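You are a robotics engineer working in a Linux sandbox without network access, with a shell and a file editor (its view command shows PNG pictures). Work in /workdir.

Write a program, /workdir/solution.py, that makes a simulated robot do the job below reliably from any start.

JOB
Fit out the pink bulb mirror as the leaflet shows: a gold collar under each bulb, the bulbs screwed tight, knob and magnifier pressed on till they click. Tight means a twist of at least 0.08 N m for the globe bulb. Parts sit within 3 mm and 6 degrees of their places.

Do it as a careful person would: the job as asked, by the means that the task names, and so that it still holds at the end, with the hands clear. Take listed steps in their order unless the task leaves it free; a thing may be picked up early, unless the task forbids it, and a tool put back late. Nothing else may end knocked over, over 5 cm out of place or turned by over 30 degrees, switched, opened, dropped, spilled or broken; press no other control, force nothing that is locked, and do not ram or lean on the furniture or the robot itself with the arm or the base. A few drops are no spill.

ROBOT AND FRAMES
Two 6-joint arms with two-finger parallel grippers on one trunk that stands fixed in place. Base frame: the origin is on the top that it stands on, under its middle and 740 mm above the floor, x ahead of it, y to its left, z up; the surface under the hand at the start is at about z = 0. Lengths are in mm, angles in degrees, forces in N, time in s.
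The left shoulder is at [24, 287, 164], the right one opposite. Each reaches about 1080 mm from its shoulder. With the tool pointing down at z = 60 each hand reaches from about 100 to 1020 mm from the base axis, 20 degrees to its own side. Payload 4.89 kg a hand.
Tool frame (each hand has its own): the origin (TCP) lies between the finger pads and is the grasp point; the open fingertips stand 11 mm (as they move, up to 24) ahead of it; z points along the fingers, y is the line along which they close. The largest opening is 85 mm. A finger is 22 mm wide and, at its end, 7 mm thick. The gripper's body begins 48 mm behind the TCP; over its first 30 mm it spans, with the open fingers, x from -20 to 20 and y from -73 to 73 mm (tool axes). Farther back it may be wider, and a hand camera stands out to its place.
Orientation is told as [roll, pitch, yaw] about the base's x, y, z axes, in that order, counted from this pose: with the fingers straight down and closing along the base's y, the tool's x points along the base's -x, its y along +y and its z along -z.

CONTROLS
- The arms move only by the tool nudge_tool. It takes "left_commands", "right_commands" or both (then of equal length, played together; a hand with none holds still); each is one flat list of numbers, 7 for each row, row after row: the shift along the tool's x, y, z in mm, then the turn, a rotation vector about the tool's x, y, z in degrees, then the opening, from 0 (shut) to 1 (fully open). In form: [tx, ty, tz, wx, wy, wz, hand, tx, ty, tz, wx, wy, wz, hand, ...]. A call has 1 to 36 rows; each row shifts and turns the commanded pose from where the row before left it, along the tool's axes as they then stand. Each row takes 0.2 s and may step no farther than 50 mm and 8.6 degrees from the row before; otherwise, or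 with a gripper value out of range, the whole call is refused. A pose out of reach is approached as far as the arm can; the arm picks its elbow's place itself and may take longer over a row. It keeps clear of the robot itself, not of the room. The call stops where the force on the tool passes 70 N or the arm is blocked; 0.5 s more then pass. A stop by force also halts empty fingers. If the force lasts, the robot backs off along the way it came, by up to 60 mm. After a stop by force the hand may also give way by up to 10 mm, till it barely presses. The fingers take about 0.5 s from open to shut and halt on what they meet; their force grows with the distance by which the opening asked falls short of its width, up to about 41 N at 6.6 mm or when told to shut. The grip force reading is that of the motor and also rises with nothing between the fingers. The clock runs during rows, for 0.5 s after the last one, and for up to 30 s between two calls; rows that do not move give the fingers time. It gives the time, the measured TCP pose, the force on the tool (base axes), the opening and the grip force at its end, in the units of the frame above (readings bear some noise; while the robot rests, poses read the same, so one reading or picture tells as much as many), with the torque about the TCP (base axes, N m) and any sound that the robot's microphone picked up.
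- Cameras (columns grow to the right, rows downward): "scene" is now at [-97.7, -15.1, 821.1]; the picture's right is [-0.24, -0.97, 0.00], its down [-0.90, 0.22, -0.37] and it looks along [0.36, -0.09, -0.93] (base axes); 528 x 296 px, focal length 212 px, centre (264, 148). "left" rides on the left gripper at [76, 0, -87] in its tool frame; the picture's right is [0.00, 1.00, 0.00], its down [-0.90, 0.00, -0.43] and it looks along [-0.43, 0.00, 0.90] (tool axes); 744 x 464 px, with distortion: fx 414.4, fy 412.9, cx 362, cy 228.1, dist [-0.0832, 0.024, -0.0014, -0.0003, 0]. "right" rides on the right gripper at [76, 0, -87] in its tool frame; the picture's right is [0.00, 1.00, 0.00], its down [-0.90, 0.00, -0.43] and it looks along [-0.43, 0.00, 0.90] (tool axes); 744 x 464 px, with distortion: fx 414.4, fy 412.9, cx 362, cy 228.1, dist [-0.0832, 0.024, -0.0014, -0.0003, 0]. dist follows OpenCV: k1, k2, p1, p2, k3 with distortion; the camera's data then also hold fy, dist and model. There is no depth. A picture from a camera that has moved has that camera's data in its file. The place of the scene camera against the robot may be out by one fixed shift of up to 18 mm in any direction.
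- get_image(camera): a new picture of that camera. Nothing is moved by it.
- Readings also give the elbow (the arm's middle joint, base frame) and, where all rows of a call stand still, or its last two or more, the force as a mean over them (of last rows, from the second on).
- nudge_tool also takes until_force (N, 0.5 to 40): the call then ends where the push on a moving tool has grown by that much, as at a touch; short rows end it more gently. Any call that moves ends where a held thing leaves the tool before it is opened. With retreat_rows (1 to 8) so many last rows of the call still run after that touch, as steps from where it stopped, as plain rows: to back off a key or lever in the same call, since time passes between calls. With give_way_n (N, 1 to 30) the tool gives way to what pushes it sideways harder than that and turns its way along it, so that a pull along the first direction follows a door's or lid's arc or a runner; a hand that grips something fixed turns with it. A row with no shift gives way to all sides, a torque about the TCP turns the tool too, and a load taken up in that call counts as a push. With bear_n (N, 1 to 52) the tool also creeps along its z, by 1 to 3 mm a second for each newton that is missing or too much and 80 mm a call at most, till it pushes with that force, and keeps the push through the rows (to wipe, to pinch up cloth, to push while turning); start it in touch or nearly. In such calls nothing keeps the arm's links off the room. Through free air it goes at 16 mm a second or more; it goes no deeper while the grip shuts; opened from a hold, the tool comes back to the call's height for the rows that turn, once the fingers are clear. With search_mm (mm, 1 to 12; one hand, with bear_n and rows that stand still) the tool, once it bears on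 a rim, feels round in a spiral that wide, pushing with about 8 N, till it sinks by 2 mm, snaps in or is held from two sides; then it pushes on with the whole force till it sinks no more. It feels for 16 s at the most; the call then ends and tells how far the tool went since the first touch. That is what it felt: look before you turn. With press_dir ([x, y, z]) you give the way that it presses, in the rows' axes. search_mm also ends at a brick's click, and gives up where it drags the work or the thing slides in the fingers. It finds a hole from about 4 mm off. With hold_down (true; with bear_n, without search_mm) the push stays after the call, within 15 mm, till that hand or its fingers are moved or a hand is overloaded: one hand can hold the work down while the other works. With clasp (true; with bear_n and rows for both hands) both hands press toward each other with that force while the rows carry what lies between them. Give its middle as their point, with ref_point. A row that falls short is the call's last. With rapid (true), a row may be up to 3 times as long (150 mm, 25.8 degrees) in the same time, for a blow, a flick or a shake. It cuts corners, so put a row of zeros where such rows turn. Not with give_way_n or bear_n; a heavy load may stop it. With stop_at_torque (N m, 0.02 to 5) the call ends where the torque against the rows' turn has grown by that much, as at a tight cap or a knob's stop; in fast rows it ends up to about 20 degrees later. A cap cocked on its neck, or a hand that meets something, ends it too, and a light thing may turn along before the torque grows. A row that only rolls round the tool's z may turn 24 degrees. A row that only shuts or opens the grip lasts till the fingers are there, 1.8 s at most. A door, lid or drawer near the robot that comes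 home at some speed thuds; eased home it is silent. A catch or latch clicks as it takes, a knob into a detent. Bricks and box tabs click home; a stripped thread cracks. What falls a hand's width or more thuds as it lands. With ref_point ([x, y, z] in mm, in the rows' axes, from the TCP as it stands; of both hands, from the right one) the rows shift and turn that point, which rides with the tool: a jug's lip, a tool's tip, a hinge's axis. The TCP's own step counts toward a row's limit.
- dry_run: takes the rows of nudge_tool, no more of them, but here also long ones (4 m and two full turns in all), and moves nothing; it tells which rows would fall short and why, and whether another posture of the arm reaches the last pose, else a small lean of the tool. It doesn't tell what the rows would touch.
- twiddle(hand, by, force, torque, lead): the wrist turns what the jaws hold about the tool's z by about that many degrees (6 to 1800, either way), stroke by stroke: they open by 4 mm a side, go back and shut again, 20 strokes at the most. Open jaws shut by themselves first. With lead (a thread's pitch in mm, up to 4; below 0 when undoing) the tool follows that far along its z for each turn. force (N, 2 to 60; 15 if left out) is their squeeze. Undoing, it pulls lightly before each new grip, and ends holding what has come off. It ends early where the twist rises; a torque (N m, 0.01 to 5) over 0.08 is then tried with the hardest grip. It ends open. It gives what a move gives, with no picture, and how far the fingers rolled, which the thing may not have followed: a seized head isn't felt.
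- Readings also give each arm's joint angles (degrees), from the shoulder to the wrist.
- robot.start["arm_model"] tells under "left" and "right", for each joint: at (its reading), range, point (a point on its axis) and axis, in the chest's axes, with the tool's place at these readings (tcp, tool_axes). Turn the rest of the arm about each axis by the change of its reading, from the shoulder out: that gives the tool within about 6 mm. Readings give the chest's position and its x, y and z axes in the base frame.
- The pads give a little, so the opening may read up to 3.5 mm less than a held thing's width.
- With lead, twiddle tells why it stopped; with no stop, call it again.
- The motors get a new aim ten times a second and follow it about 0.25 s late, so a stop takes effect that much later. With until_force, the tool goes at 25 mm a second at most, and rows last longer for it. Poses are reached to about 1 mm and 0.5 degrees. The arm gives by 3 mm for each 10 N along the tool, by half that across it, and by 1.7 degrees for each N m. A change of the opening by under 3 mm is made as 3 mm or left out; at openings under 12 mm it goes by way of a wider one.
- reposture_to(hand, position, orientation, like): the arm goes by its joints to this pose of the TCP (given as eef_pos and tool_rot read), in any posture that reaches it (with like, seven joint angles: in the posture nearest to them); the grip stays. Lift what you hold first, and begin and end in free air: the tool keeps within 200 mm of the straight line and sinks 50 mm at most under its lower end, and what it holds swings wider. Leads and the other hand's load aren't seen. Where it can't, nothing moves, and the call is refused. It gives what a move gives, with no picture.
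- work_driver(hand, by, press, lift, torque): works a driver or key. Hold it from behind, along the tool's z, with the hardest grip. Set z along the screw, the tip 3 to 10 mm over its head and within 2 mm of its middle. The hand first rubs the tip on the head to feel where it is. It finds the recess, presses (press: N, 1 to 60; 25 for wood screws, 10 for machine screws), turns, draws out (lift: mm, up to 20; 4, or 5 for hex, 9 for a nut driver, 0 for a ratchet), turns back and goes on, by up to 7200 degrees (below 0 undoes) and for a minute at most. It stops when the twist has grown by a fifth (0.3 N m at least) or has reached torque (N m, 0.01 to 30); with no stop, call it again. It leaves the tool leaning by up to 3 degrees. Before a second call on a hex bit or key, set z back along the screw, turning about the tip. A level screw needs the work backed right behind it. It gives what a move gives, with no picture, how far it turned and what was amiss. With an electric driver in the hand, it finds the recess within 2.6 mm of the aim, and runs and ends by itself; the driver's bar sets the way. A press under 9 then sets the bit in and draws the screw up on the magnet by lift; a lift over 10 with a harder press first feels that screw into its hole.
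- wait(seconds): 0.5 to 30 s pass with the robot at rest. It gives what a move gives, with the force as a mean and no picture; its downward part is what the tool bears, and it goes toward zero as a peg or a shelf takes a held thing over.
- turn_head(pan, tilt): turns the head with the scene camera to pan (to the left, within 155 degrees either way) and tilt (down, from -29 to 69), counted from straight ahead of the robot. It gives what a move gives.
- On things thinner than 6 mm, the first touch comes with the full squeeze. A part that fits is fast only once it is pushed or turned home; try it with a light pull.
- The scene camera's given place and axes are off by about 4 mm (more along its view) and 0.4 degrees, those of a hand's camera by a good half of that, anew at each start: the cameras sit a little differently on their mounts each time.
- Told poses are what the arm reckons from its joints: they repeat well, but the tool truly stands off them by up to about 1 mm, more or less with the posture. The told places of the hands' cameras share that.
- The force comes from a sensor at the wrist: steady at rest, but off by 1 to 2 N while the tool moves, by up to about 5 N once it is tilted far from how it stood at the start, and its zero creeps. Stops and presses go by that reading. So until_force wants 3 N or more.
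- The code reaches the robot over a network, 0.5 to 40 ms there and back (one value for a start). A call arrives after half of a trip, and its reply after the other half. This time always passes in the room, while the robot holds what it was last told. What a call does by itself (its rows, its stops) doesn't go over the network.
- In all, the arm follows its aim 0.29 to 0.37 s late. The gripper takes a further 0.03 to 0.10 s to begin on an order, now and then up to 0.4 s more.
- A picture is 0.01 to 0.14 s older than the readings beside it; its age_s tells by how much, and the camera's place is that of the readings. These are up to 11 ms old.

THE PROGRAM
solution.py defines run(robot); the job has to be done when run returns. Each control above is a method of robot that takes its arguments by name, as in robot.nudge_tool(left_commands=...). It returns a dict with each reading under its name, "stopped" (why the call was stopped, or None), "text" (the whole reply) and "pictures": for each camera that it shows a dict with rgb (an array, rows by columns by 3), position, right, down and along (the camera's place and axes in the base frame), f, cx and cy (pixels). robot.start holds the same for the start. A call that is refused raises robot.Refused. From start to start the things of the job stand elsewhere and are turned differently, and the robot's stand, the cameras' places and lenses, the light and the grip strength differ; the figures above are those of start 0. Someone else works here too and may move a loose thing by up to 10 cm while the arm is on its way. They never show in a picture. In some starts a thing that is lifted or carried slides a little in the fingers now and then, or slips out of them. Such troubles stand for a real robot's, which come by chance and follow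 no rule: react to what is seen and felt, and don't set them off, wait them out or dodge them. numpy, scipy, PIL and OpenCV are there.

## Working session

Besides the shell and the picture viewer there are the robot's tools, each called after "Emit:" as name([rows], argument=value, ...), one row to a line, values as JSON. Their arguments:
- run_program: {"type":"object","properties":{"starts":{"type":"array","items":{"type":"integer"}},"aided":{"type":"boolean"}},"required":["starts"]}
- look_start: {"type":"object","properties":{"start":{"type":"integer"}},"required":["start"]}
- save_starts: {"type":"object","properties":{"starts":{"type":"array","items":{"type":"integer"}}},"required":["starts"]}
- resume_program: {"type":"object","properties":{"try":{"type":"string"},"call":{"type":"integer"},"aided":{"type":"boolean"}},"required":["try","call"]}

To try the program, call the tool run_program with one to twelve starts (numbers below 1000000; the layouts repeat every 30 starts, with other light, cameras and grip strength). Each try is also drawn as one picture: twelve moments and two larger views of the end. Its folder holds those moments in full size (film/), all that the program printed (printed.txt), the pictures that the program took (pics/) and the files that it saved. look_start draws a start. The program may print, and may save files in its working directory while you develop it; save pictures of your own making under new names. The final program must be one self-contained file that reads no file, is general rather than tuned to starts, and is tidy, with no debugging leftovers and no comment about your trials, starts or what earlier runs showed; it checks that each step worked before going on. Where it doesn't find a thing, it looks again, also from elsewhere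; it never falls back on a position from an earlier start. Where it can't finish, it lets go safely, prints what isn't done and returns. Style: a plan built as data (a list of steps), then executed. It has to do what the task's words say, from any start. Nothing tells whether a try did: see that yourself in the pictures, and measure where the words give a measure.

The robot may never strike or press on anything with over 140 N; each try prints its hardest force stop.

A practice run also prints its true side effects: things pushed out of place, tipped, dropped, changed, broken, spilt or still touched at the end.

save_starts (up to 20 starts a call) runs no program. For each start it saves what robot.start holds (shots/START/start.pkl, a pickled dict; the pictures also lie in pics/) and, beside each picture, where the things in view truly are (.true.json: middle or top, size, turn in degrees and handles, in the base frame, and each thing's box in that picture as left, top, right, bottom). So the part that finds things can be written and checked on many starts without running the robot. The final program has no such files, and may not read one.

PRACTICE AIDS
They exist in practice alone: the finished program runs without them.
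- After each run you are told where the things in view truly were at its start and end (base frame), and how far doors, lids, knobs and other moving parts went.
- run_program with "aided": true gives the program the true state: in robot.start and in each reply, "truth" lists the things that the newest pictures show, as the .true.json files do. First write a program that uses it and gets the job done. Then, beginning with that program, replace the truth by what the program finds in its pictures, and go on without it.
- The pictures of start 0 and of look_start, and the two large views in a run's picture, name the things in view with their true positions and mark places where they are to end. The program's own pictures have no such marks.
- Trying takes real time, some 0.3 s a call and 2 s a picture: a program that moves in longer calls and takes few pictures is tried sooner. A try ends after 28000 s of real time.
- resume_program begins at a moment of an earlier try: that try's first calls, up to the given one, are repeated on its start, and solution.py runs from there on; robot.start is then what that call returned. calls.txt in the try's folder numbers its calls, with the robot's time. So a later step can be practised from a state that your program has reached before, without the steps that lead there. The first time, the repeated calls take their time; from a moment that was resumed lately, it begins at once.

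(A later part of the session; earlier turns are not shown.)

```bash
cd /workdir && cat src/g_find.py src/h_rig.py
```

```text
# ------------------------------------------------------------------------------------------------
# Finding loose parts
# ------------------------------------------------------------------------------------------------

LEAST_VOTE = 0.36
POOR_SUPPORT, LEAST_SUPPORT, FAIR_SUPPORT, GOOD_SUPPORT = 0.3, 0.42, 0.55, 0.7
SCATTER = np.random.default_rng(0).normal(0, 1, (2000, 6))


def directions(step):
    """Unit vectors spread evenly over the sphere, about so many degrees apart."""
    index = np.arange(int(41253 / step ** 2)) + 0.5
    up, around = 1 - 2 * index / len(index), index * np.pi * (3 - np.sqrt(5))
    return np.c_[np.sqrt(1 - up ** 2) * np.cos(around), np.sqrt(1 - up ** 2) * np.sin(around), up]


def globe_centre(centre, eye, views):
    """Where along the sight line through centre the views agree best on a globe."""
    centres = eye + (centre - eye) * ((np.arange(GLOBE, 100, 2.0) - eye[2]) / (centre[2] - eye[2]))[:, None]
    scores = -0.02 * np.abs(centres[:, 2] - GLOBE)
    for view in views:
        facing = turn_onto(Z, unit(view.eye - centre))
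        ring, tangents = carried(facing, hoop(GLOBE, 0, 4))
        points = (centres[:, None] + ring).reshape(-1, 3)
        offsets, clearness = view.nearest_edges(*view.normals(points, np.tile(tangents, (len(centres), 1))), 3)
        scores += ((clearness * np.exp(-0.3 * offsets ** 2) - 0.3) * view.shows(points)).reshape(len(centres), -1).sum(1)
    return centres[scores.argmax()]


def cap_direction(centre, views, caps, likeliest):
    """Of the directions, the one along which a neck and a cap of the globe's tint stand out of it."""
    stations, radii = np.array([(24, 12), (28, 10.4), (32, 9.6), (36, 7), (40, 7), (44, 7), (48, 7), (51, 7)]).T
    spine = centre + stations[:, None] * caps[:, None]
    scores = -np.minimum(angle_between(caps, likeliest) / 20, 1)
    for view in views:
        sight = unit(spine - view.eye)
        aside = unit(np.cross(caps[:, None], sight))
        contrasts = [length(np.subtract(*(sample(view.rgb, view.project(spine + side * (radii + off)[:, None] * aside))
                                          for off in (-3, 3)))) for side in (1, -1)]
        contrast = np.minimum(*contrasts)
        tint = length(np.subtract(*(unit(sample(view.rgb, view.project(points))) for points in (spine, centre))))
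        shown = view.shows(spine) & (length(np.cross(centre - spine, sight)) > GLOBE + 1)
        scores += ((contrast / (contrast + 30) / (1 + (tint / 0.13) ** 4) - 0.4) * shown).sum(1)
    return caps[scores.argmax()]


def fit_bulb(centre, views, blockers):
    caps = directions(4)
    caps = caps[(centre[2] + BULB_TIP * caps[:, 2] > 0) & (caps[:, 2] < 0.7)]
    pose = shift(centre) @ turn_onto(-Z, cap_direction(centre, views, caps, -Z))
    return fit(BULB.shape, pose, views, (6, 6, 6, 8, 8, 8), blockers=blockers)


def has_colour(kind, pose, view, blockers):
    if kind is BULB:
        pose = shift(origin(pose)) @ turn_onto(Z, unit(view.eye - origin(pose)))
    skin = place(pose, kind.skin)
    shown = view.colours(skin)
    return len(shown) > 0.5 * len(skin) and kind.has_colour(shown) and view.shows(skin, blockers).mean() > 0.5


def is_borne(kind, pose, supports):
    """Whether the table, or else one of the supports, is near enough to hold a part up there, and none is in its place."""
    lowest, least, most = (GLOBE + 4, GLOBE - 10, GLOBE + 22) if kind is BULB else (3, -3, 3)
    gap = min(distance(origin(pose)) for distance in supports)
    return gap > least and (origin(pose)[2] < lowest or gap < most)


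def find_parts(kinds, views, supports, blockers, near=None):
    """The parts that the views show, best first; with near (a point and a distance), only those there."""
    found = []
    for kind in kinds:
        bases = (GLOBE, 35, 50, 65) if kind is BULB else (0, FRAME_TOP)
        circles = [(vote, centre, view) for view, base in product(views, bases)
                   for vote, centre in view.circles(kind.rim[0], base + kind.rim[1], LEAST_VOTE)]
        for _, centre, view in sorted(circles, key=lambda circle: -circle[0]):
            pose = shift(centre - kind.rim[1] * Z)
            elsewhere = near is not None and length((centre - near[0])[:2]) > near[1]
            known = any(part.kind is kind and part.support > FAIR_SUPPORT
                        and length(np.cross(part.middle - view.eye, unit(centre - view.eye))) < 16 for part in found)
            if elsewhere or known or not is_borne(kind, pose, supports) or not has_colour(kind, pose, view, blockers):
                continue
            seeing = [other for other in views if other.covers(centre, 20)]
            if kind is BULB:
                result = fit_bulb(globe_centre(centre, view.eye, seeing), seeing, blockers)
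            else:
                result = fit(kind.shape, pose, seeing, (4, 4, 0.3, 0, 0, 0), blockers=blockers)
            if result.support > LEAST_SUPPORT and is_borne(kind, result.pose, supports):
                found.append(Part(kind, result.pose, result.support))
    kept = []
    for part in sorted(found, key=lambda part: -part.support):
        if all(length((part.middle - other.middle)[:2]) > 28 for other in kept):
            kept.append(part)
    return kept


def around(pose, spread, axes=np.eye(4)):
    """Poses up to so far along and about the axes from this one, the nearest first."""
    changes = np.stack(grid(*(np.unique(np.array([-1, -0.5, 0, 0.5, 1]) * most) for most in spread)), -1)
    return list(nudged(pose, changes[np.argsort(length(changes), kind="stable")], axes))


def doubt(guess, poses):
    """By how much less a fit counts for being so far from the guess."""
    changes = inverse(guess) @ poses
    return 0.015 * length(origin(changes)) + 0.005 * length(turn_vector(changes))


def narrowed(shape, guess, view, spread, axes=np.eye(4)):
    """The likeliest poses about so far along and about the axes from the guess, by an ever finer search."""
    outline, poses = shape.seen(guess, view), guess[None]
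    for pixels, share in ((5, 1), (3, 0.3), (1, 0.12)) if len(outline[0]) else ():
        poses = nudged(poses[:, None], share * SCATTER[:len(SCATTER) // len(poses)] * spread, axes).reshape(-1, 4, 4)
        scores = rank(outline, poses, [view], pixels) / len(outline[0]) - doubt(guess, poses)
        poses = poses[np.argsort(-scores)[:40]]
    return list(poses[:12])


def refit(shape, starts, views, slack, blockers=(), axes=np.eye(4)):
    """Fit a shape from one start after another till a fit is good. The first start is the guess."""
    def merit(result):
        return result.support - doubt(starts[0], result.pose)

    results = []
    for start in starts:
        results.append(fit(shape, start, views, slack, (7, 4, 2.5, 1.5), blockers, axes))
        if merit(results[-1]) > GOOD_SUPPORT:
            break
    return max(results, key=merit)


def fit_held(part, view):
    """Where a part, thought to be at its pose in the tool's frame, truly sits between the fingers."""
    shape, guess = part.kind.shape, view.tool @ part.pose
    slid = around(guess, (12, 0, 10, 0, 0, 0), view.tool)
    spread, slack = (4, 1.5, 4, 0, 3, 0), (2, 1.5, 2, 0.2, 2, 0.2)
    if part.kind is BULB:
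        caps, likeliest = directions(3), -axis_of(guess)
        caps = caps[angle_between(caps, likeliest) < 45]
        slid = [levelled(pose, -cap_direction(origin(pose), [view], caps, likeliest), origin(pose)) for pose in slid]
        spread, slack = (4, 1.5, 4, 4, 6, 4), (2, 1.5, 2, 4, 4, 4)
    result = refit(shape, [guess, *narrowed(shape, guess, view, spread, view.tool), *slid], [view], slack, axes=view.tool)
    return Part(part.kind, inverse(view.tool) @ result.pose, result.support)
# ------------------------------------------------------------------------------------------------
# Moving an arm
# ------------------------------------------------------------------------------------------------

ROW_STEP, FEELING_STEP, ROW_TURN, ROWS_A_CALL = 45, 2, 8, 34
TOUCH, BUMP = 5, 10
TRAVEL_FLOORS = (40, 70, 125, 200, 300)
TRAVEL_MARGIN, LINK_MARGIN, SELF_MARGIN = 12, 8, 34
GROUND = box(np.eye(4), (-2000, -2000, -100), (2000, 2000, 46))
DETOURS = SCATTER[:60] * (25, 20, 20, 20, 10, 20)
SIDESTEPS = np.r_[60 * circle(6), 130 * circle(8)] + 20 * Z
JOINT_EFFORT = np.array([1.5, 1.5, 1.5, 1, 1, 0.7])
NOTHING = np.zeros((0, 4))


class Trouble(Exception):
    """A step did not go as planned; the message tells what was seen or felt."""


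class Unreachable(Trouble):
    """The arm has no way to where it is needed."""


class Lost(Trouble):
    """A part isn't where it was left."""


class Arm:
    """One arm with its gripper and camera."""

    def __init__(self, robot, hand):
        self.robot, self.hand = robot, hand
        self.readings = robot.start
        self.asked = FULL_OPENING
        self.held = None
        self.mount, self.brightest = np.eye(4), 1.0
        self.calibrated = False
        self.heard = ""
        self.goal, self.shunned = None, []

    def read(self, name):
        return self.readings[f"{self.hand}_{name}"]

    @property
    def tool(self):
        roll, pitch, yaw = self.read("tool_rot")
        return shift(self.read("eef_pos")) @ turn(Z, yaw) @ turn(Y, pitch) @ turn(X, roll) @ DOWN

    @property
    def joints(self):
        return np.delete(self.read("joint angles"), 2)

    @property
    def opening(self):
        return float(np.clip(self.read("opening"), 0, FULL_OPENING))

    @property
    def has_dropped(self):
        return self.held is not None and self.opening < 10

    @property
    def load(self):
        return moved(self.held.pose, self.held.kind.shape.spheres) if self.held else NOTHING

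    def look(self):
        """A picture; that of a dim camera is brightened till the brightest that it has shown is white."""
        picture = self.robot.get_image(camera=self.hand)["pictures"][self.hand]
        self.brightest = max(self.brightest, np.percentile(picture["rgb"].mean(-1), 99.5))
        return View(picture, self.tool, self.opening, self.mount, max(1.0, WHITE / self.brightest))

    def commands(self, way, rest=0):
        """The rows that lead through these poses and then stand still for so many more."""
        poses = np.concatenate([[self.tool], way, np.repeat(way[-1:], rest, 0)])
        steps = inverse(poses[:-1]) @ poses[1:]
        rows = np.c_[origin(steps), turn_vector(steps), np.full(len(steps), self.asked / FULL_OPENING)]
        return {f"{self.hand}_commands": rows.round(4).ravel().tolist()}

    def send(self, way, rest=0, **options):
        """One call; gives why it was stopped, if it was."""
        self.readings = self.robot.nudge_tool(**self.commands(way, rest), **options)
        self.heard += str(self.readings.get("heard", ""))
        return self.readings["stopped"]

    def grip(self, opening):
        self.asked = float(opening)
        self.send(self.tool[None], rest=1)

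    def follow(self, way, **options):
        """Go through free air, and make sure of having arrived."""
        for first in range(0, len(way), ROWS_A_CALL):
            leg = way[first:first + ROWS_A_CALL]
            stopped = self.send(leg, rest=1, **options)
            miss = length(origin(self.tool) - origin(leg[-1]))
            if stopped or miss > 12 or length(turn_vector(inverse(self.tool) @ leg[-1])) > 3:
                raise Trouble(f"the {self.hand} hand ended {miss:.0f} mm off its way ({stopped or 'no stop'})")

    def move(self, goal):
        """Go a short way straight, among things: slowly, and only till something is met."""
        self.follow(straight(self.tool, goal, ROW_STEP), until_force=BUMP)

    def rise(self, height):
        """Go straight up, as far as the reach allows; after a press the arm first gives back its bend, so it may end lower."""
        way = straight(self.tool, shift(height * Z) @ self.tool, 20)
        way = way[joint_room(joints_for(self.hand, way)) > -15]
        stopped = len(way) and self.send(way, rest=1)
        if stopped:
            raise Trouble(f"the {self.hand} hand was stopped on its way up ({stopped})")

    def settle(self, goal):
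        """Go straight to a pose and trim what is left."""
        self.move(goal)
        for _ in range(2):
            if length(origin(goal) - origin(self.tool)) > 0.7:
                self.move(goal)

    def feel(self, goal, force):
        """Go straight and slowly toward a pose; gives why that ended early, if it did."""
        step = max(FEELING_STEP, length(origin(goal) - origin(self.tool)) / ROWS_A_CALL)
        return self.send(straight(self.tool, goal, step), rest=1, until_force=force)

    def reach(self, goal, what):
        """Feel the way to a pose beside something, and make sure of having got there."""
        if self.feel(goal, TOUCH):
            raise Trouble(f"the fingers touched something on their way to the {what}")
        if length(origin(goal) - origin(self.tool)) > 4:
            raise Unreachable(f"the {self.hand} hand doesn't get as far as the {what}")

    def press(self, force, **options):
        """Bear straight down with a force."""
        self.send(self.tool[None], rest=11, bear_n=force, press_dir=rotate(inverse(self.tool), -Z).tolist(), **options)

    def screw(self, torque, pitch):
        """Turn what is between the fingers; tells whether the twist rose to that torque."""
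        for _ in range(3):
            self.readings = self.robot.twiddle(hand=self.hand, by=1500, force=15, torque=torque, lead=pitch)
            self.asked = self.opening
            if self.readings["stopped"]:
                break
        return "rose to the torque" in str(self.readings["stopped"])

    def room(self, tools, obstacles, opening=None, load=None):
        """At each pose, the least gap of the arm to the obstacles, to itself and to the ends of its ranges."""
        joints = joints_for(self.hand, tools)
        spheres = np.r_[gripper(self.opening if opening is None else opening), self.load if load is None else load]
        gaps = np.nan_to_num(joint_room(joints), nan=-np.inf)
        able = gaps > -20
        if able.any():
            links = link_spheres(self.hand, joints[able])[:, len(LINKS[0]):]
            gaps[able] = np.min([gaps[able], self_clearance(joints[able]) - SELF_MARGIN, clearance(links, obstacles) - LINK_MARGIN,
                                 clearance(moved(tools[able], spheres), obstacles)], 0)
        return gaps

    def effort(self, tools):
        """How far the joints have to go to each pose."""
        way = length((joints_for(self.hand, tools) - self.joints) * JOINT_EFFORT)
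        return np.nan_to_num(way, nan=np.inf)

    def raised(self, tools, floor):
        """The poses, lifted so that nothing of the hand or its load is below the floor."""
        lowest = clearance(moved(tools, np.r_[gripper(self.opening), self.load]), [table])
        return shift(np.maximum(0, floor - lowest)[..., None] * Z) @ tools

    def swing(self, start, goal):
        """Poses along the joints' straight way from start (left out) to goal."""
        count = 1
        while True:
            tools = tool_at(self.hand, np.linspace(start, goal, count + 1))
            steps = inverse(tools[:-1]) @ tools[1:]
            excess = max(length(origin(steps)).max() / ROW_STEP, length(turn_vector(steps)).max() / ROW_TURN,
                         np.abs(goal - start).max() / count / 12)
            if excess <= 1:
                return tools[1:]
            count = max(count + 1, int(count * excess))

    def lifts(self, tool, obstacles):
        """The ways straight up from a pose, to various heights, on which the room doesn't run out."""
        tops = np.unique([self.raised(tool, floor) for floor in TRAVEL_FLOORS], axis=0)
        ways = [np.r_[[tool], straight(tool, top, ROW_STEP)] for top in tops]
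        gaps = [self.room(way, obstacles) for way in ways]
        return [way for way, gap in zip(ways, gaps) if gap.min() > min(0, gap[0] - 2)]

    def is_clear(self, way, obstacles):
        """Whether there is room all along a way; near its ends it may be as tight as they are."""
        gaps, gained = self.room(way, obstacles), 2 * np.arange(len(way)) - 2
        return (gaps > np.minimum(TRAVEL_MARGIN, np.minimum(gaps[0] + gained, gaps[-1] + gained[::-1]))).all()

    def ways_round(self, first, vias, last, obstacles):
        """The joints' stations by way of each via that has room, the shortest first."""
        vias = vias[np.isfinite(vias[:, 0])]
        vias = vias[self.room(tool_at(self.hand, vias), obstacles) > TRAVEL_MARGIN] if len(vias) else vias
        return [(first, via, last) for via in vias[np.argsort(length(vias - first) + length(vias - last))]]

    def crossings(self, ends, obstacles):
        """The joints' stations between pairs of raised poses: direct, with sidesteps that keep a load low, and far round."""
        pairs = [(end, *joints_for(self.hand, np.array([way[-1] for way in end]))) for end in ends]
        for end, first, last in pairs:
            yield end, (first, last)
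            if self.held:
                vias = joints_for(self.hand, shift(SIDESTEPS) @ tool_at(self.hand, (first + last) / 2))
                yield from product([end], self.ways_round(first, vias, last, obstacles)[:4])
        for end, first, last in pairs[::4]:
            vias = np.r_[[READY], np.linspace(first, last, len(DETOURS)) + DETOURS]
            yield from product([end], self.ways_round(first, vias, last, obstacles)[:20])

    def route(self, goal, obstacles):
        """A clear way to the goal, or None: straight up, across by the joints, and straight down."""
        def tightness(ends):
            gaps = self.room(np.array([way[-1] for way in ends]), aloft)
            return np.maximum(0, TRAVEL_MARGIN - gaps).sum() + 0.01 * sum(origin(way[-1])[2] for way in ends)

        aloft = obstacles + [GROUND]
        ends = sorted(product(self.lifts(self.tool, obstacles), self.lifts(goal, obstacles)), key=tightness)
        for (up, down), stations in self.crossings(ends, aloft):
            across = np.concatenate([up[-1:]] + [self.swing(*pair) for pair in zip(stations, stations[1:])])
            if self.is_clear(across, aloft):
                return np.r_[up[1:], across, down[::-1]]
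        return None

    def allowed(self, way, onward):
        """Whether the robot itself would go this way to its end, and on through a few more poses."""
        stations = np.r_[way[np.unique(np.linspace(0, len(way) - 1, ROWS_A_CALL - len(onward)).round().astype(int))], onward]
        return f"{self.hand} hand would fall short" not in self.robot.dry_run(**self.commands(stations))

    def shun_goal(self):
        """Something went wrong at the last goal, so goals like it come last from now on."""
        self.shunned += [] if self.goal is None else [self.goal]
        self.goal = None

    def travel(self, goals, obstacles, costs=0, onward=None):
        """Go to the cheapest goal that has a clear way, and from which its onward poses are in reach."""
        gaps = self.room(goals, obstacles)
        costs = costs + self.effort(goals) + np.where(gaps > 1, 20 * np.maximum(0, TRAVEL_MARGIN - gaps), np.inf)
        for shunned in self.shunned:
            costs += 500 * ((np.abs(goals[:, :3, 1] @ shunned[:3, 1]) > 0.85) & (length(origin(goals) - origin(shunned)) < 40))
        for index in np.argsort(costs)[:min(20, np.isfinite(costs).sum())]:
            way = self.route(goals[index], obstacles)
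            if way is not None and self.allowed(way, (goals if onward is None else onward)[index].reshape(-1, 4, 4)):
                self.goal = goals[index]
                self.follow(way)
                return index
        raise Unreachable(f"the {self.hand} hand finds no clear way")

    def look_at(self, spot, distance, obstacles, slant=0, unlike=()):
        """Take a picture of a spot, as nearly at that slant and as unlike those views as can be."""
        yaws, slants = grid(np.arange(-180, 180, 15), (0, 13, 26, 40))
        tools = shift(spot) @ upright(yaws, CAMERA_LEAN - slants) @ shift(-CAMERA - distance * CAMERA_SIGHT)
        sights = moved(tools, beads(CAMERA, CAMERA + (distance - 50) * CAMERA_SIGHT, 15))
        costs = 8 * np.abs(slants - slant) + 1000 * (clearance(sights, obstacles) < 0)
        for view in unlike:
            costs += 10 * np.maximum(0, 80 - length(turn_vector(inverse(view.tool) @ tools)))
        self.travel(tools, obstacles, costs)
        return self.look()
```

```bash
cd /workdir && cat src/i_bench.py; sed -n 1,260p src/j_job.py
```

```text
# ------------------------------------------------------------------------------------------------
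# What is known of the table, and where there is room for the fingers
# ------------------------------------------------------------------------------------------------

TIP_CLEARANCE = 2.0
UNSEEN_LEAFLET = box(np.eye(4), (440, -400, 0), (760, 400, 270))
NEIGHBOURS_FRONT, NEIGHBOURS_SIDE = 450, 460


class Bench:
    """Where things were last seen. mounted gives, for each step whose part is on the frame, its height."""

    def __init__(self):
        self.frame = self.first_frame = self.rack = self.leaflet = None
        self.kinds, self.loose, self.mounted = list(KINDS), [], {}
        self.overviews, self.clutter = [], np.zeros((0, 3))
        self.setbacks = []

    def setbacks_at(self, hand, spot):
        """How often this hand has failed at this spot."""
        return sum(other == hand and length(where - spot) < 20 for other, where in self.setbacks)

    def on_site(self, step, height):
        return self.frame @ step.site @ shift(height * Z)

    def mounted_parts(self, but=None):
        return [Part(step.kind, self.on_site(step, height)) for step, height in self.mounted.items() if step is not but]

    def on_frame(self):
        """What hides parts of the frame. A socket can't be told from the bulb in it, so it counts as hidden."""
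        return [drum(part.pose, GLOBE + 1, -52, GLOBE + 1) if part.kind is BULB else part.solid for part in self.mounted_parts()]

    def supports(self, but=None):
        """What a part may lie on besides the table."""
        placed = [shape.solids(pose) for shape, pose in ((FRAME, self.frame), (RACK, self.rack)) if pose is not None]
        return sum(placed, [part.solid for part in self.mounted_parts(but)])

    def blockers(self):
        """What may hide a loose part from a camera."""
        return self.supports() + HEAD_POLE + ([] if self.leaflet is None else LEAFLET.solids(self.leaflet))

    def keep_out(self):
        """The leaflet, the window behind it, and the leaflets of the workplaces on either side."""
        if self.leaflet is None:
            return [UNSEEN_LEAFLET]
        left, right = (max([NEIGHBOURS_SIDE] + [side * part.middle[1] + 110 for part in self.loose]) for side in (1, -1))
        leaning = shift(NEIGHBOURS_FRONT * X) @ LEAFLET_LEAN
        return [box(self.leaflet @ LEAFLET_LEAN, (0, -212, 0), (150, 212, 303)),
                box(self.leaflet, (0, -212, 0), (200, 212, 4)), box(self.leaflet, (200, -2000, 0), (900, 2000, 2000)),
                box(leaning, (0, left, 0), (150, 2000, 303)), box(leaning, (0, -2000, 0), (150, -right, 303))]

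    def things(self, hand, but=None):
        """All that stands on the table around an arm."""
        return (robot_around(hand) + self.keep_out() + self.supports()
                + [part.solid for part in self.loose if part is not but])

    def beside_frame(self):
        rack = [] if self.rack is None else RACK.solids(self.rack)
        return HEAD_POLE + self.keep_out() + rack + [part.solid for part in self.loose if origin(part.pose)[2] < FRAME_TOP - 1]

    def obstacles(self, hand):
        return [table] + self.things(hand)

    def find(self, views, near=None):
        """Note the loose parts that the views show, in the place of those that were thought to be there."""
        found = [part for part in find_parts(self.kinds, views, self.supports(), self.blockers(), near)
                 if all(length((part.middle - other.middle)[:2]) > 22 for other in self.mounted_parts())]
        self.loose = found + [old for old in self.loose if all(length((old.middle - new.middle)[:2]) > 28 for new in found)]
        return found

    def note_fall(self, kind):
        """From now on such a part may be found upside down."""
        if kind in OVERTURNED and OVERTURNED[kind] not in self.kinds:
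            self.kinds.append(OVERTURNED[kind])

    def note_clutter(self, hand):
        """Note where the overviews show no bare table although nothing known is there."""
        x, y = grid(np.arange(60, 700, 8), np.arange(-500, 501, 8))
        points = np.c_[x, y, 0 * x + 8]
        marked = points[np.min([view.steepness(points) for view in self.overviews], 0) > 3 * FAINT_EDGE]
        self.clutter = marked[clearance(np.c_[marked, 0 * marked[:, 0]][:, None], self.things(hand)) > 20]

    def free_spots(self, hand, near):
        """Bare spots of the table with room around them, the best first."""
        x, y = grid(np.arange(125, 601, 15), np.arange(-405, 406, 15))
        spots = np.c_[x, y, 0 * x]
        gaps = np.minimum(clearance(np.c_[spots + 3 * Z, 0 * x][:, None], self.things(hand)),
                          length(spots[:, None] - self.clutter).min(1, initial=np.inf))
        costs = length(spots - near) + 15 * np.maximum(0, 90 - gaps)
        best = []
        for index in np.argsort(costs):
            if gaps[index] > 45 and all(length(spots[index] - spot) > 25 for spot in best):
                best.append(spots[index])
        return best


@dataclass
class Grasps:
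    """Tool poses that take hold of a part where it is so wide, and what speaks against each."""
    tools: np.ndarray
    costs: np.ndarray
    width: float


def by_the_rim(part, pitches=(0, -10, 10)):
    width = 2 * part.kind.shape.radius
    yaws, pitches = grid(np.arange(0, 360, 7.5), pitches)
    sines = np.sin(np.radians(pitches))
    tips = turn(Z, yaws) @ shift(np.c_[-6 * sines, 0 * sines, TIP_CLEARANCE + 11 * np.abs(sines)])
    return Grasps(part.pose @ tips @ upright(0, pitches) @ shift(-fingertip(width) * Z), 15 * np.abs(pitches), width)


def by_the_rim_aslant(part):
    return by_the_rim(part, (-17, 17, -24, 24))


def by_the_rim_steeply(part):
    return by_the_rim(part, (-32, 32, -42, 42, -52, 52))


def by_the_globe(part, slants=(28, 36, 44, 52), twists=(0, -18, 18, -36, 36)):
    """The usual slants and twists leave the cap in the camera's sight, and room to set it in a socket."""
    spins, slants, twists, depths = grid(np.arange(0, 360, 15), slants, twists, (10, 16))
    tools = part.pose @ upright(spins, -slants) @ turn(Z, twists) @ shift(np.outer(-depths, Z))
    return Grasps(tools, 4 * np.abs(slants - 36) + 4 * np.abs(wrapped(twists)) + 20 * (depths - 10), 2 * GLOBE)


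def by_the_globe_anyhow(part):
    return by_the_globe(part, (20, 45, 70, 95), np.arange(0, 360, 20))


def by_the_cap(part):
    spins, slants, twists = grid(np.arange(0, 360, 10), (60, 70, 80, 90), (0, 180))
    tools = part.pose @ shift(-46.5 * Z) @ upright(spins, -slants) @ turn(Z, twists) @ shift((3 - fingertip(14)) * Z)
    return Grasps(tools, 2 * twists, 14)


# The ways to take a part, best first: the grasps, the play on each side of it, and the least gap to other things.
FLAT_WAYS = [(by_the_rim, 7, 4), (by_the_rim, 4, 1.5), (by_the_rim_aslant, 4, 1.5), (by_the_rim_steeply, 4, 1.5)]
BULB_WAYS = [(by_the_globe, 7, 4), (by_the_globe, 4, 2.5), (by_the_globe_anyhow, 5, 3), (by_the_cap, 5, 3),
             (by_the_globe_anyhow, 3, 1), (by_the_cap, 3, 1)]


def usable_grasps(way, part, arm, bench):
    """Those grasps of one way that this arm has room for."""
    make, play, least_gap = way
    grasps, things = make(part), bench.things(arm.hand, but=part)
    opening, tilts = grasps.width + 2 * play, angle_between(axis_of(grasps.tools), -Z)
    tools, costs = grasps.tools[tilts < 60], (grasps.costs + 2 * tilts)[tilts < 60]
    kept = ((clearance(moved(tools, gripper(grasps.width)), [table]) > 0.5 * TIP_CLEARANCE)
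            & (clearance(moved(tools, gripper(opening)), [part.solid]) > 0.5 * play))
    for lift in (0, 20, 40):
        tools, costs = tools[kept], costs[kept]
        gaps = arm.room(shift(lift * Z) @ tools, things, opening, NOTHING)
        kept, costs = gaps > least_gap, costs + 25 * np.maximum(0, 12 - gaps)
    return Grasps(tools[kept], costs[kept], grasps.width)
# ------------------------------------------------------------------------------------------------
# The job
# ------------------------------------------------------------------------------------------------

START_HEIGHT, SURVEY_DISTANCE = 400, 450
SURVEY_SPOTS = np.array([(300, 0, 0), (300, 300, 0), (540, 300, 0), (540, -300, 0), (260, -300, 0), (90, -200, 0), (90, 150, 0)])
SURVEY_SHIFTS = np.array([(0, 0, 0), (0, 0, 0), (70, -90, 0), (70, 90, 0)])
PRESS_FORCES = (32, 45)
PITCH, TIGHT, GRIP_OVER_GLOBE, MOST_LEAN = 2.8, 0.2, 8, 4.5
POLE_ROOM, FARTHEST_SLIDE = 58, 34
EASY_REACH = 760
STEEP = 52
TRIES, LOOKS = 8, 8


class Fitter:
    """Does the steps of the plan with one arm at a time."""

    def __init__(self, robot):
        self.robot, self.bench = robot, Bench()
        self.arms = {hand: Arm(robot, hand) for hand in OTHER}
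        self.arm = self.arms["left"]
        self.searches = 0

    # Getting about

    @property
    def obstacles(self):
        return self.bench.obstacles(self.arm.hand)

    def look_at(self, spot, distance, **options):
        return self.arm.look_at(spot, distance, self.obstacles, **options)

    def start(self):
        for arm, joints in ((self.arms[OTHER[self.arm.hand]], STOWED), (self.arm, READY)):
            arm.rise(max(1, START_HEIGHT - origin(arm.tool)[2]))
            arm.follow(arm.swing(arm.joints, joints))

    def stand_clear(self):
        self.arm.travel(tool_at(self.arm.hand, READY)[None], self.obstacles)

    def use(self, hand):
        """Stow the working arm and bring out the other, if that is the one asked for."""
        if hand != self.arm.hand:
            self.stand_clear()
            self.arm.follow(self.arm.swing(self.arm.joints, STOWED))
            self.arm = self.arms[hand]
            self.arm.follow(self.arm.swing(self.arm.joints, READY))
        if not self.arm.calibrated:
            self.calibrate()

    # Looking

    def overlook(self):
        """Pictures of the whole table, each time from other places."""
        side = (1, 1 if self.arm.hand == "left" else -1, 1)
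        views = []
        for spot in SURVEY_SPOTS * side + SURVEY_SHIFTS[self.searches % len(SURVEY_SHIFTS)]:
            earlier = [view for view in self.bench.overviews if length((view.eye - spot)[:2]) < 130]
            with suppress(Unreachable):
                views.append(self.look_at(spot, SURVEY_DISTANCE, unlike=earlier))
        if not views:
            raise Trouble("the table can't be looked over")
        self.searches += 1
        self.bench.overviews = views
        return views

    def get_bearings(self):
        """Find the frame, the leaflet, the rack and the loose parts."""
        views = self.overlook()
        frame = hunt(FRAME, shift((300, 0, 0)), views[:1], (135, 180, 180))
        if frame.support < FAIR_SUPPORT:
            frame = hunt(FRAME, shift((300, 0, 0)), views, (180, 270, 180))
        leaflet = hunt(LEAFLET, shift((510, 0, 0)), views, (90, 225, 14.4))
        if min(frame.support, leaflet.support) < POOR_SUPPORT:
            raise Trouble("the mirror frame and its leaflet aren't both seen")
        self.bench.frame = self.bench.first_frame = frame.pose
        self.bench.leaflet = leaflet.pose
        self.locate_rack(views)
        self.calibrate()
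        for view in views:
            view.remount(self.arm.mount)
        self.bench.leaflet = fit(LEAFLET, leaflet.pose, views, (5, 5, 0, 0, 0, 3)).pose
        self.locate_rack(views)
        self.bench.find(views)
        self.bench.note_clutter(self.arm.hand)

    def calibrate(self):
        """Find how the hand camera sits on its mount, from views of the frame from far and near."""
        bench, views = self.bench, []
        pose, blockers = bench.frame, bench.on_frame()
        for spots, distance in (([np.zeros(3)] * 3, 330), ([origin(where) for where in SOCKETS[::2]], 210)):
            earlier = len(views)
            for spot in spots:
                views.append(self.look_at(place(pose, spot + SOCKET_TOP * Z), distance, unlike=views[earlier:]))
            result = fit(FRAME, pose, views, (5, 5, 0, 0, 0, 3), (10, 8, 6, 4, 3, 2, 1.5, 1.5), blockers,
                         mount_slack=(5, 5, 5, 0.5, 0.5, 0.5))
            if result.support < FAIR_SUPPORT:
                self.hunt_frame()
                raise Trouble("the frame isn't seen where it was")
            pose, self.arm.mount = result.pose, inverse(views[0].told) @ views[0].camera
        bench.frame, self.arm.calibrated = pose, True

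    def locate_rack(self, views):
        """The rack is only something to keep clear of, so the job goes on if there is none."""
        bench, result = self.bench, Fit(None, 0.0)
        if bench.rack is not None:
            result = fit(RACK, bench.rack, views, (5, 5, 0, 0, 0, 3))
        for side in (-1, 1):
            if result.support < FAIR_SUPPORT:
                hunted = hunt(RACK, shift((330, 250 * side, 0)), views, (135, 180, 90))
                result = max(result, hunted, key=lambda one: one.support)
        if result.support > LEAST_SUPPORT:
            bench.rack = result.pose

    def hunt_frame(self):
        """Find the frame again after it has been moved."""
        self.arm.shun_goal()
        views = []
        for _ in range(2):
            views.append(self.look_at(origin(self.bench.frame), SURVEY_DISTANCE, unlike=views))
        result = hunt(FRAME, self.bench.frame, views, (126, 126, 54), self.bench.on_frame())
        if result.support > POOR_SUPPORT:
            self.bench.frame = result.pose

    def locate_frame(self, views):
        """The frame slides easily, so it is measured anew wherever its place matters."""
        arm, bench = self.arm, self.bench
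        blockers = bench.on_frame() + [part.solid for part in bench.loose]
        if arm.held:
            blockers.append(arm.held.kind.shape.solid(arm.tool @ arm.held.pose))
        result = refit(FRAME, around(bench.frame, (6, 6, 0, 0, 0, 0)), views, (4, 4, 0, 0, 0, 2), blockers)
        if result.support < (FAIR_SUPPORT if length(origin(result.pose) - origin(bench.frame)) > 3 else LEAST_SUPPORT):
            self.hunt_frame()
            raise Trouble("the frame isn't seen where it was")
        bench.frame = result.pose

    def survey(self):
        views = self.overlook()
        self.locate_frame(views)
        self.locate_rack(views)
        self.bench.find(views)
        self.bench.note_clutter(self.arm.hand)

    def inspect(self, part):
        """Look closely at where a part was seen; gives it as it lies now, or None if it isn't there."""
        views = []
        for distance in (250, 200, 320):
            with suppress(Unreachable):
                views += [self.look_at(part.middle, distance, slant=26, unlike=views)] if len(views) < 2 else []
        self.bench.loose.remove(part)
        if not views:
            raise Unreachable(f"the {self.arm.hand} hand gets no look at the {part.kind.name}")
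        found = [other for other in self.bench.find(views, near=(part.middle, 130))
                 if other.kind is part.kind and length((other.middle - part.middle)[:2]) < 40]
        nearest = min(found, key=lambda other: length(other.middle - part.middle), default=None)
        if nearest and nearest.support < FAIR_SUPPORT:
            self.bench.loose.remove(nearest)
            return None
        return nearest

    def confirm(self, step, view, highest):
        """Make sure that a step's part is on its site, and no higher than this; gives its place.

        It counts as gone only if the peg shows bare. A bulb that isn't screwed in yet may lean.
        """
        bench = self.bench
        self.locate_frame([view])
        site, others = bench.on_site(step, 0), bench.supports(but=step)
        shape, starts = step.kind.shape, around(bench.on_site(step, bench.mounted[step]), (0, 0, 10, 0, 0, 0))
        if step.kind is BULB:
            shape, starts = GLOBE_SHAPE, starts + narrowed(GLOBE_SHAPE, starts[0], view, (6, 6, 2, 0, 0, 0))
        result = refit(shape, starts, [view], (1, 1, 4, 0, 0, 0), others)
        aside, height = length((origin(result.pose) - origin(site))[:2]), origin(result.pose)[2]
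        if result.support < FAIR_SUPPORT or aside > (13 if step.kind is BULB else 7) or height < step.home - 3:
            if fit(step.peg, site, [view], (1, 1, 0, 0, 0, 0), blockers=others).support > max(FAIR_SUPPORT, result.support + 0.2):
                del bench.mounted[step]
                raise Lost(f"the {step.kind.name} isn't on its site")
            raise Trouble(f"the {step.kind.name} can't be made out on its site")
        bench.mounted[step] = height
        if height > highest:
            raise Trouble(f"the {step.kind.name} stands {height - step.home:.1f} mm too high")
        return origin(result.pose)

    def make_room(self):
        """Slide the frame a little if a socket is so near the head's pole that the fingers can't turn there."""
        arm, bench = self.arm, self.bench
        x, y = grid(*[np.arange(-FARTHEST_SLIDE, FARTHEST_SLIDE + 1, 2)] * 2)
        poses = shift(np.c_[x, y, 0 * x][np.hypot(x, y) <= FARTHEST_SLIDE]) @ bench.first_frame
        room = clearance(moved(poses, np.array([(*origin(socket)[:2], 95, 0) for socket in SOCKETS])), HEAD_POLE)
        rim = oblong((-150, -135), (150, 135), 15, 12)[0]
        gaps = clearance(moved(poses, np.c_[rim, 0 * rim[:, 0]]), bench.beside_frame())
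        ways = origin(poses) - origin(bench.frame)
        way = ways[np.argmin(length(ways) + 10 * np.maximum(0, POLE_ROOM - room) + 4 * np.maximum(0, 10 - gaps))]
        if length(way) < 8 or room[np.argmin(length(ways))] > POLE_ROOM - 5:
            return
        handles = [place(bench.frame @ socket, (FRAME_TOP + 5 + fingertip(26)) * Z) for socket in SOCKETS]
        handle = max(handles, key=lambda spot: abs((spot - origin(bench.frame)) @ unit(way)) + 0.5 * spot[0])
        arm.grip(42)
        self.over(handle, 42)
        before = bench.frame
        self.locate_frame([arm.look()])
        self.come_down(levelled(arm.tool, -Z, place(bench.frame @ inverse(before), handle)), "socket")
        arm.grip(0)
        arm.feel(shift(way) @ arm.tool, 25)
        self.let_go()
        bench.frame = shift(way) @ bench.frame
        self.hunt_frame()

    # Fetching a part

    def choose(self, step, parts, fresh):
        """The part to take next, the hand and the way; the last two are None if there is no way to any.

        After setbacks, other parts and the other hand come first, and then the next way.
        """
        def drawbacks(option):
            way, hand, part = option
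            taking, setting = (self.bench.setbacks_at(hand, spot) for spot in (part.middle, origin(self.bench.on_site(step, 0))))
            turn_of_way = (ways.index(way) - taking // 2) % len(ways)
            far = length(part.middle - foot_of(hand)) > EASY_REACH
            return (taking + setting) // 2, turn_of_way, far, part is not fresh, hand != self.arm.hand, -part.support

        ways = BULB_WAYS if step.kind is BULB else FLAT_WAYS
        for way, hand, part in sorted(product(ways, self.arms, parts), key=drawbacks):
            if len(usable_grasps(way, part, self.arms[hand], self.bench).tools):
                return part, hand, way
        return next((part for part in parts if part is not fresh), fresh), None, None

    def pick(self, step):
        """Take a part for this step, right after a close look at it. With none in sight, the arms search in turn."""
        fresh, searcher = None, self.arm.hand
        for _ in range(LOOKS):
            parts = [part for part in self.bench.loose if part.kind in (step.kind, OVERTURNED.get(step.kind))]
            if not parts:
                self.use(searcher)
                self.survey()
                searcher = OTHER[searcher]
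                continue
            part, hand, way = self.choose(step, parts, fresh)
            if part is fresh and hand is None:
                break
            try:
                if part is fresh and hand == self.arm.hand:
                    return self.take(part, way)
                self.use(hand or min(self.arms, key=lambda one: abs(length(part.middle - foot_of(one)) - 500)))
                fresh = self.inspect(part)
            except Trouble as trouble:
                self.bench.setbacks += [(self.arm.hand, part.middle)] * (2 if isinstance(trouble, Unreachable) else 1)
                raise
            if fresh is None:
                self.bench.setbacks.append((self.arm.hand, part.middle))
        raise Trouble(f"no {step.kind.name} is found that there is room to take")

    def take(self, part, way):
        arm, bench = self.arm, self.bench
        grasps = usable_grasps(way, part, arm, bench)
        arm.grip(grasps.width + 2 * way[1])
        goal = grasps.tools[arm.travel(shift(40 * Z) @ grasps.tools, self.obstacles, grasps.costs, grasps.tools)]
        seen = fit(part.kind.shape, part.pose, [arm.look()], (1.5, 1.5, 0, 0, 0, 0), blockers=bench.blockers())
```

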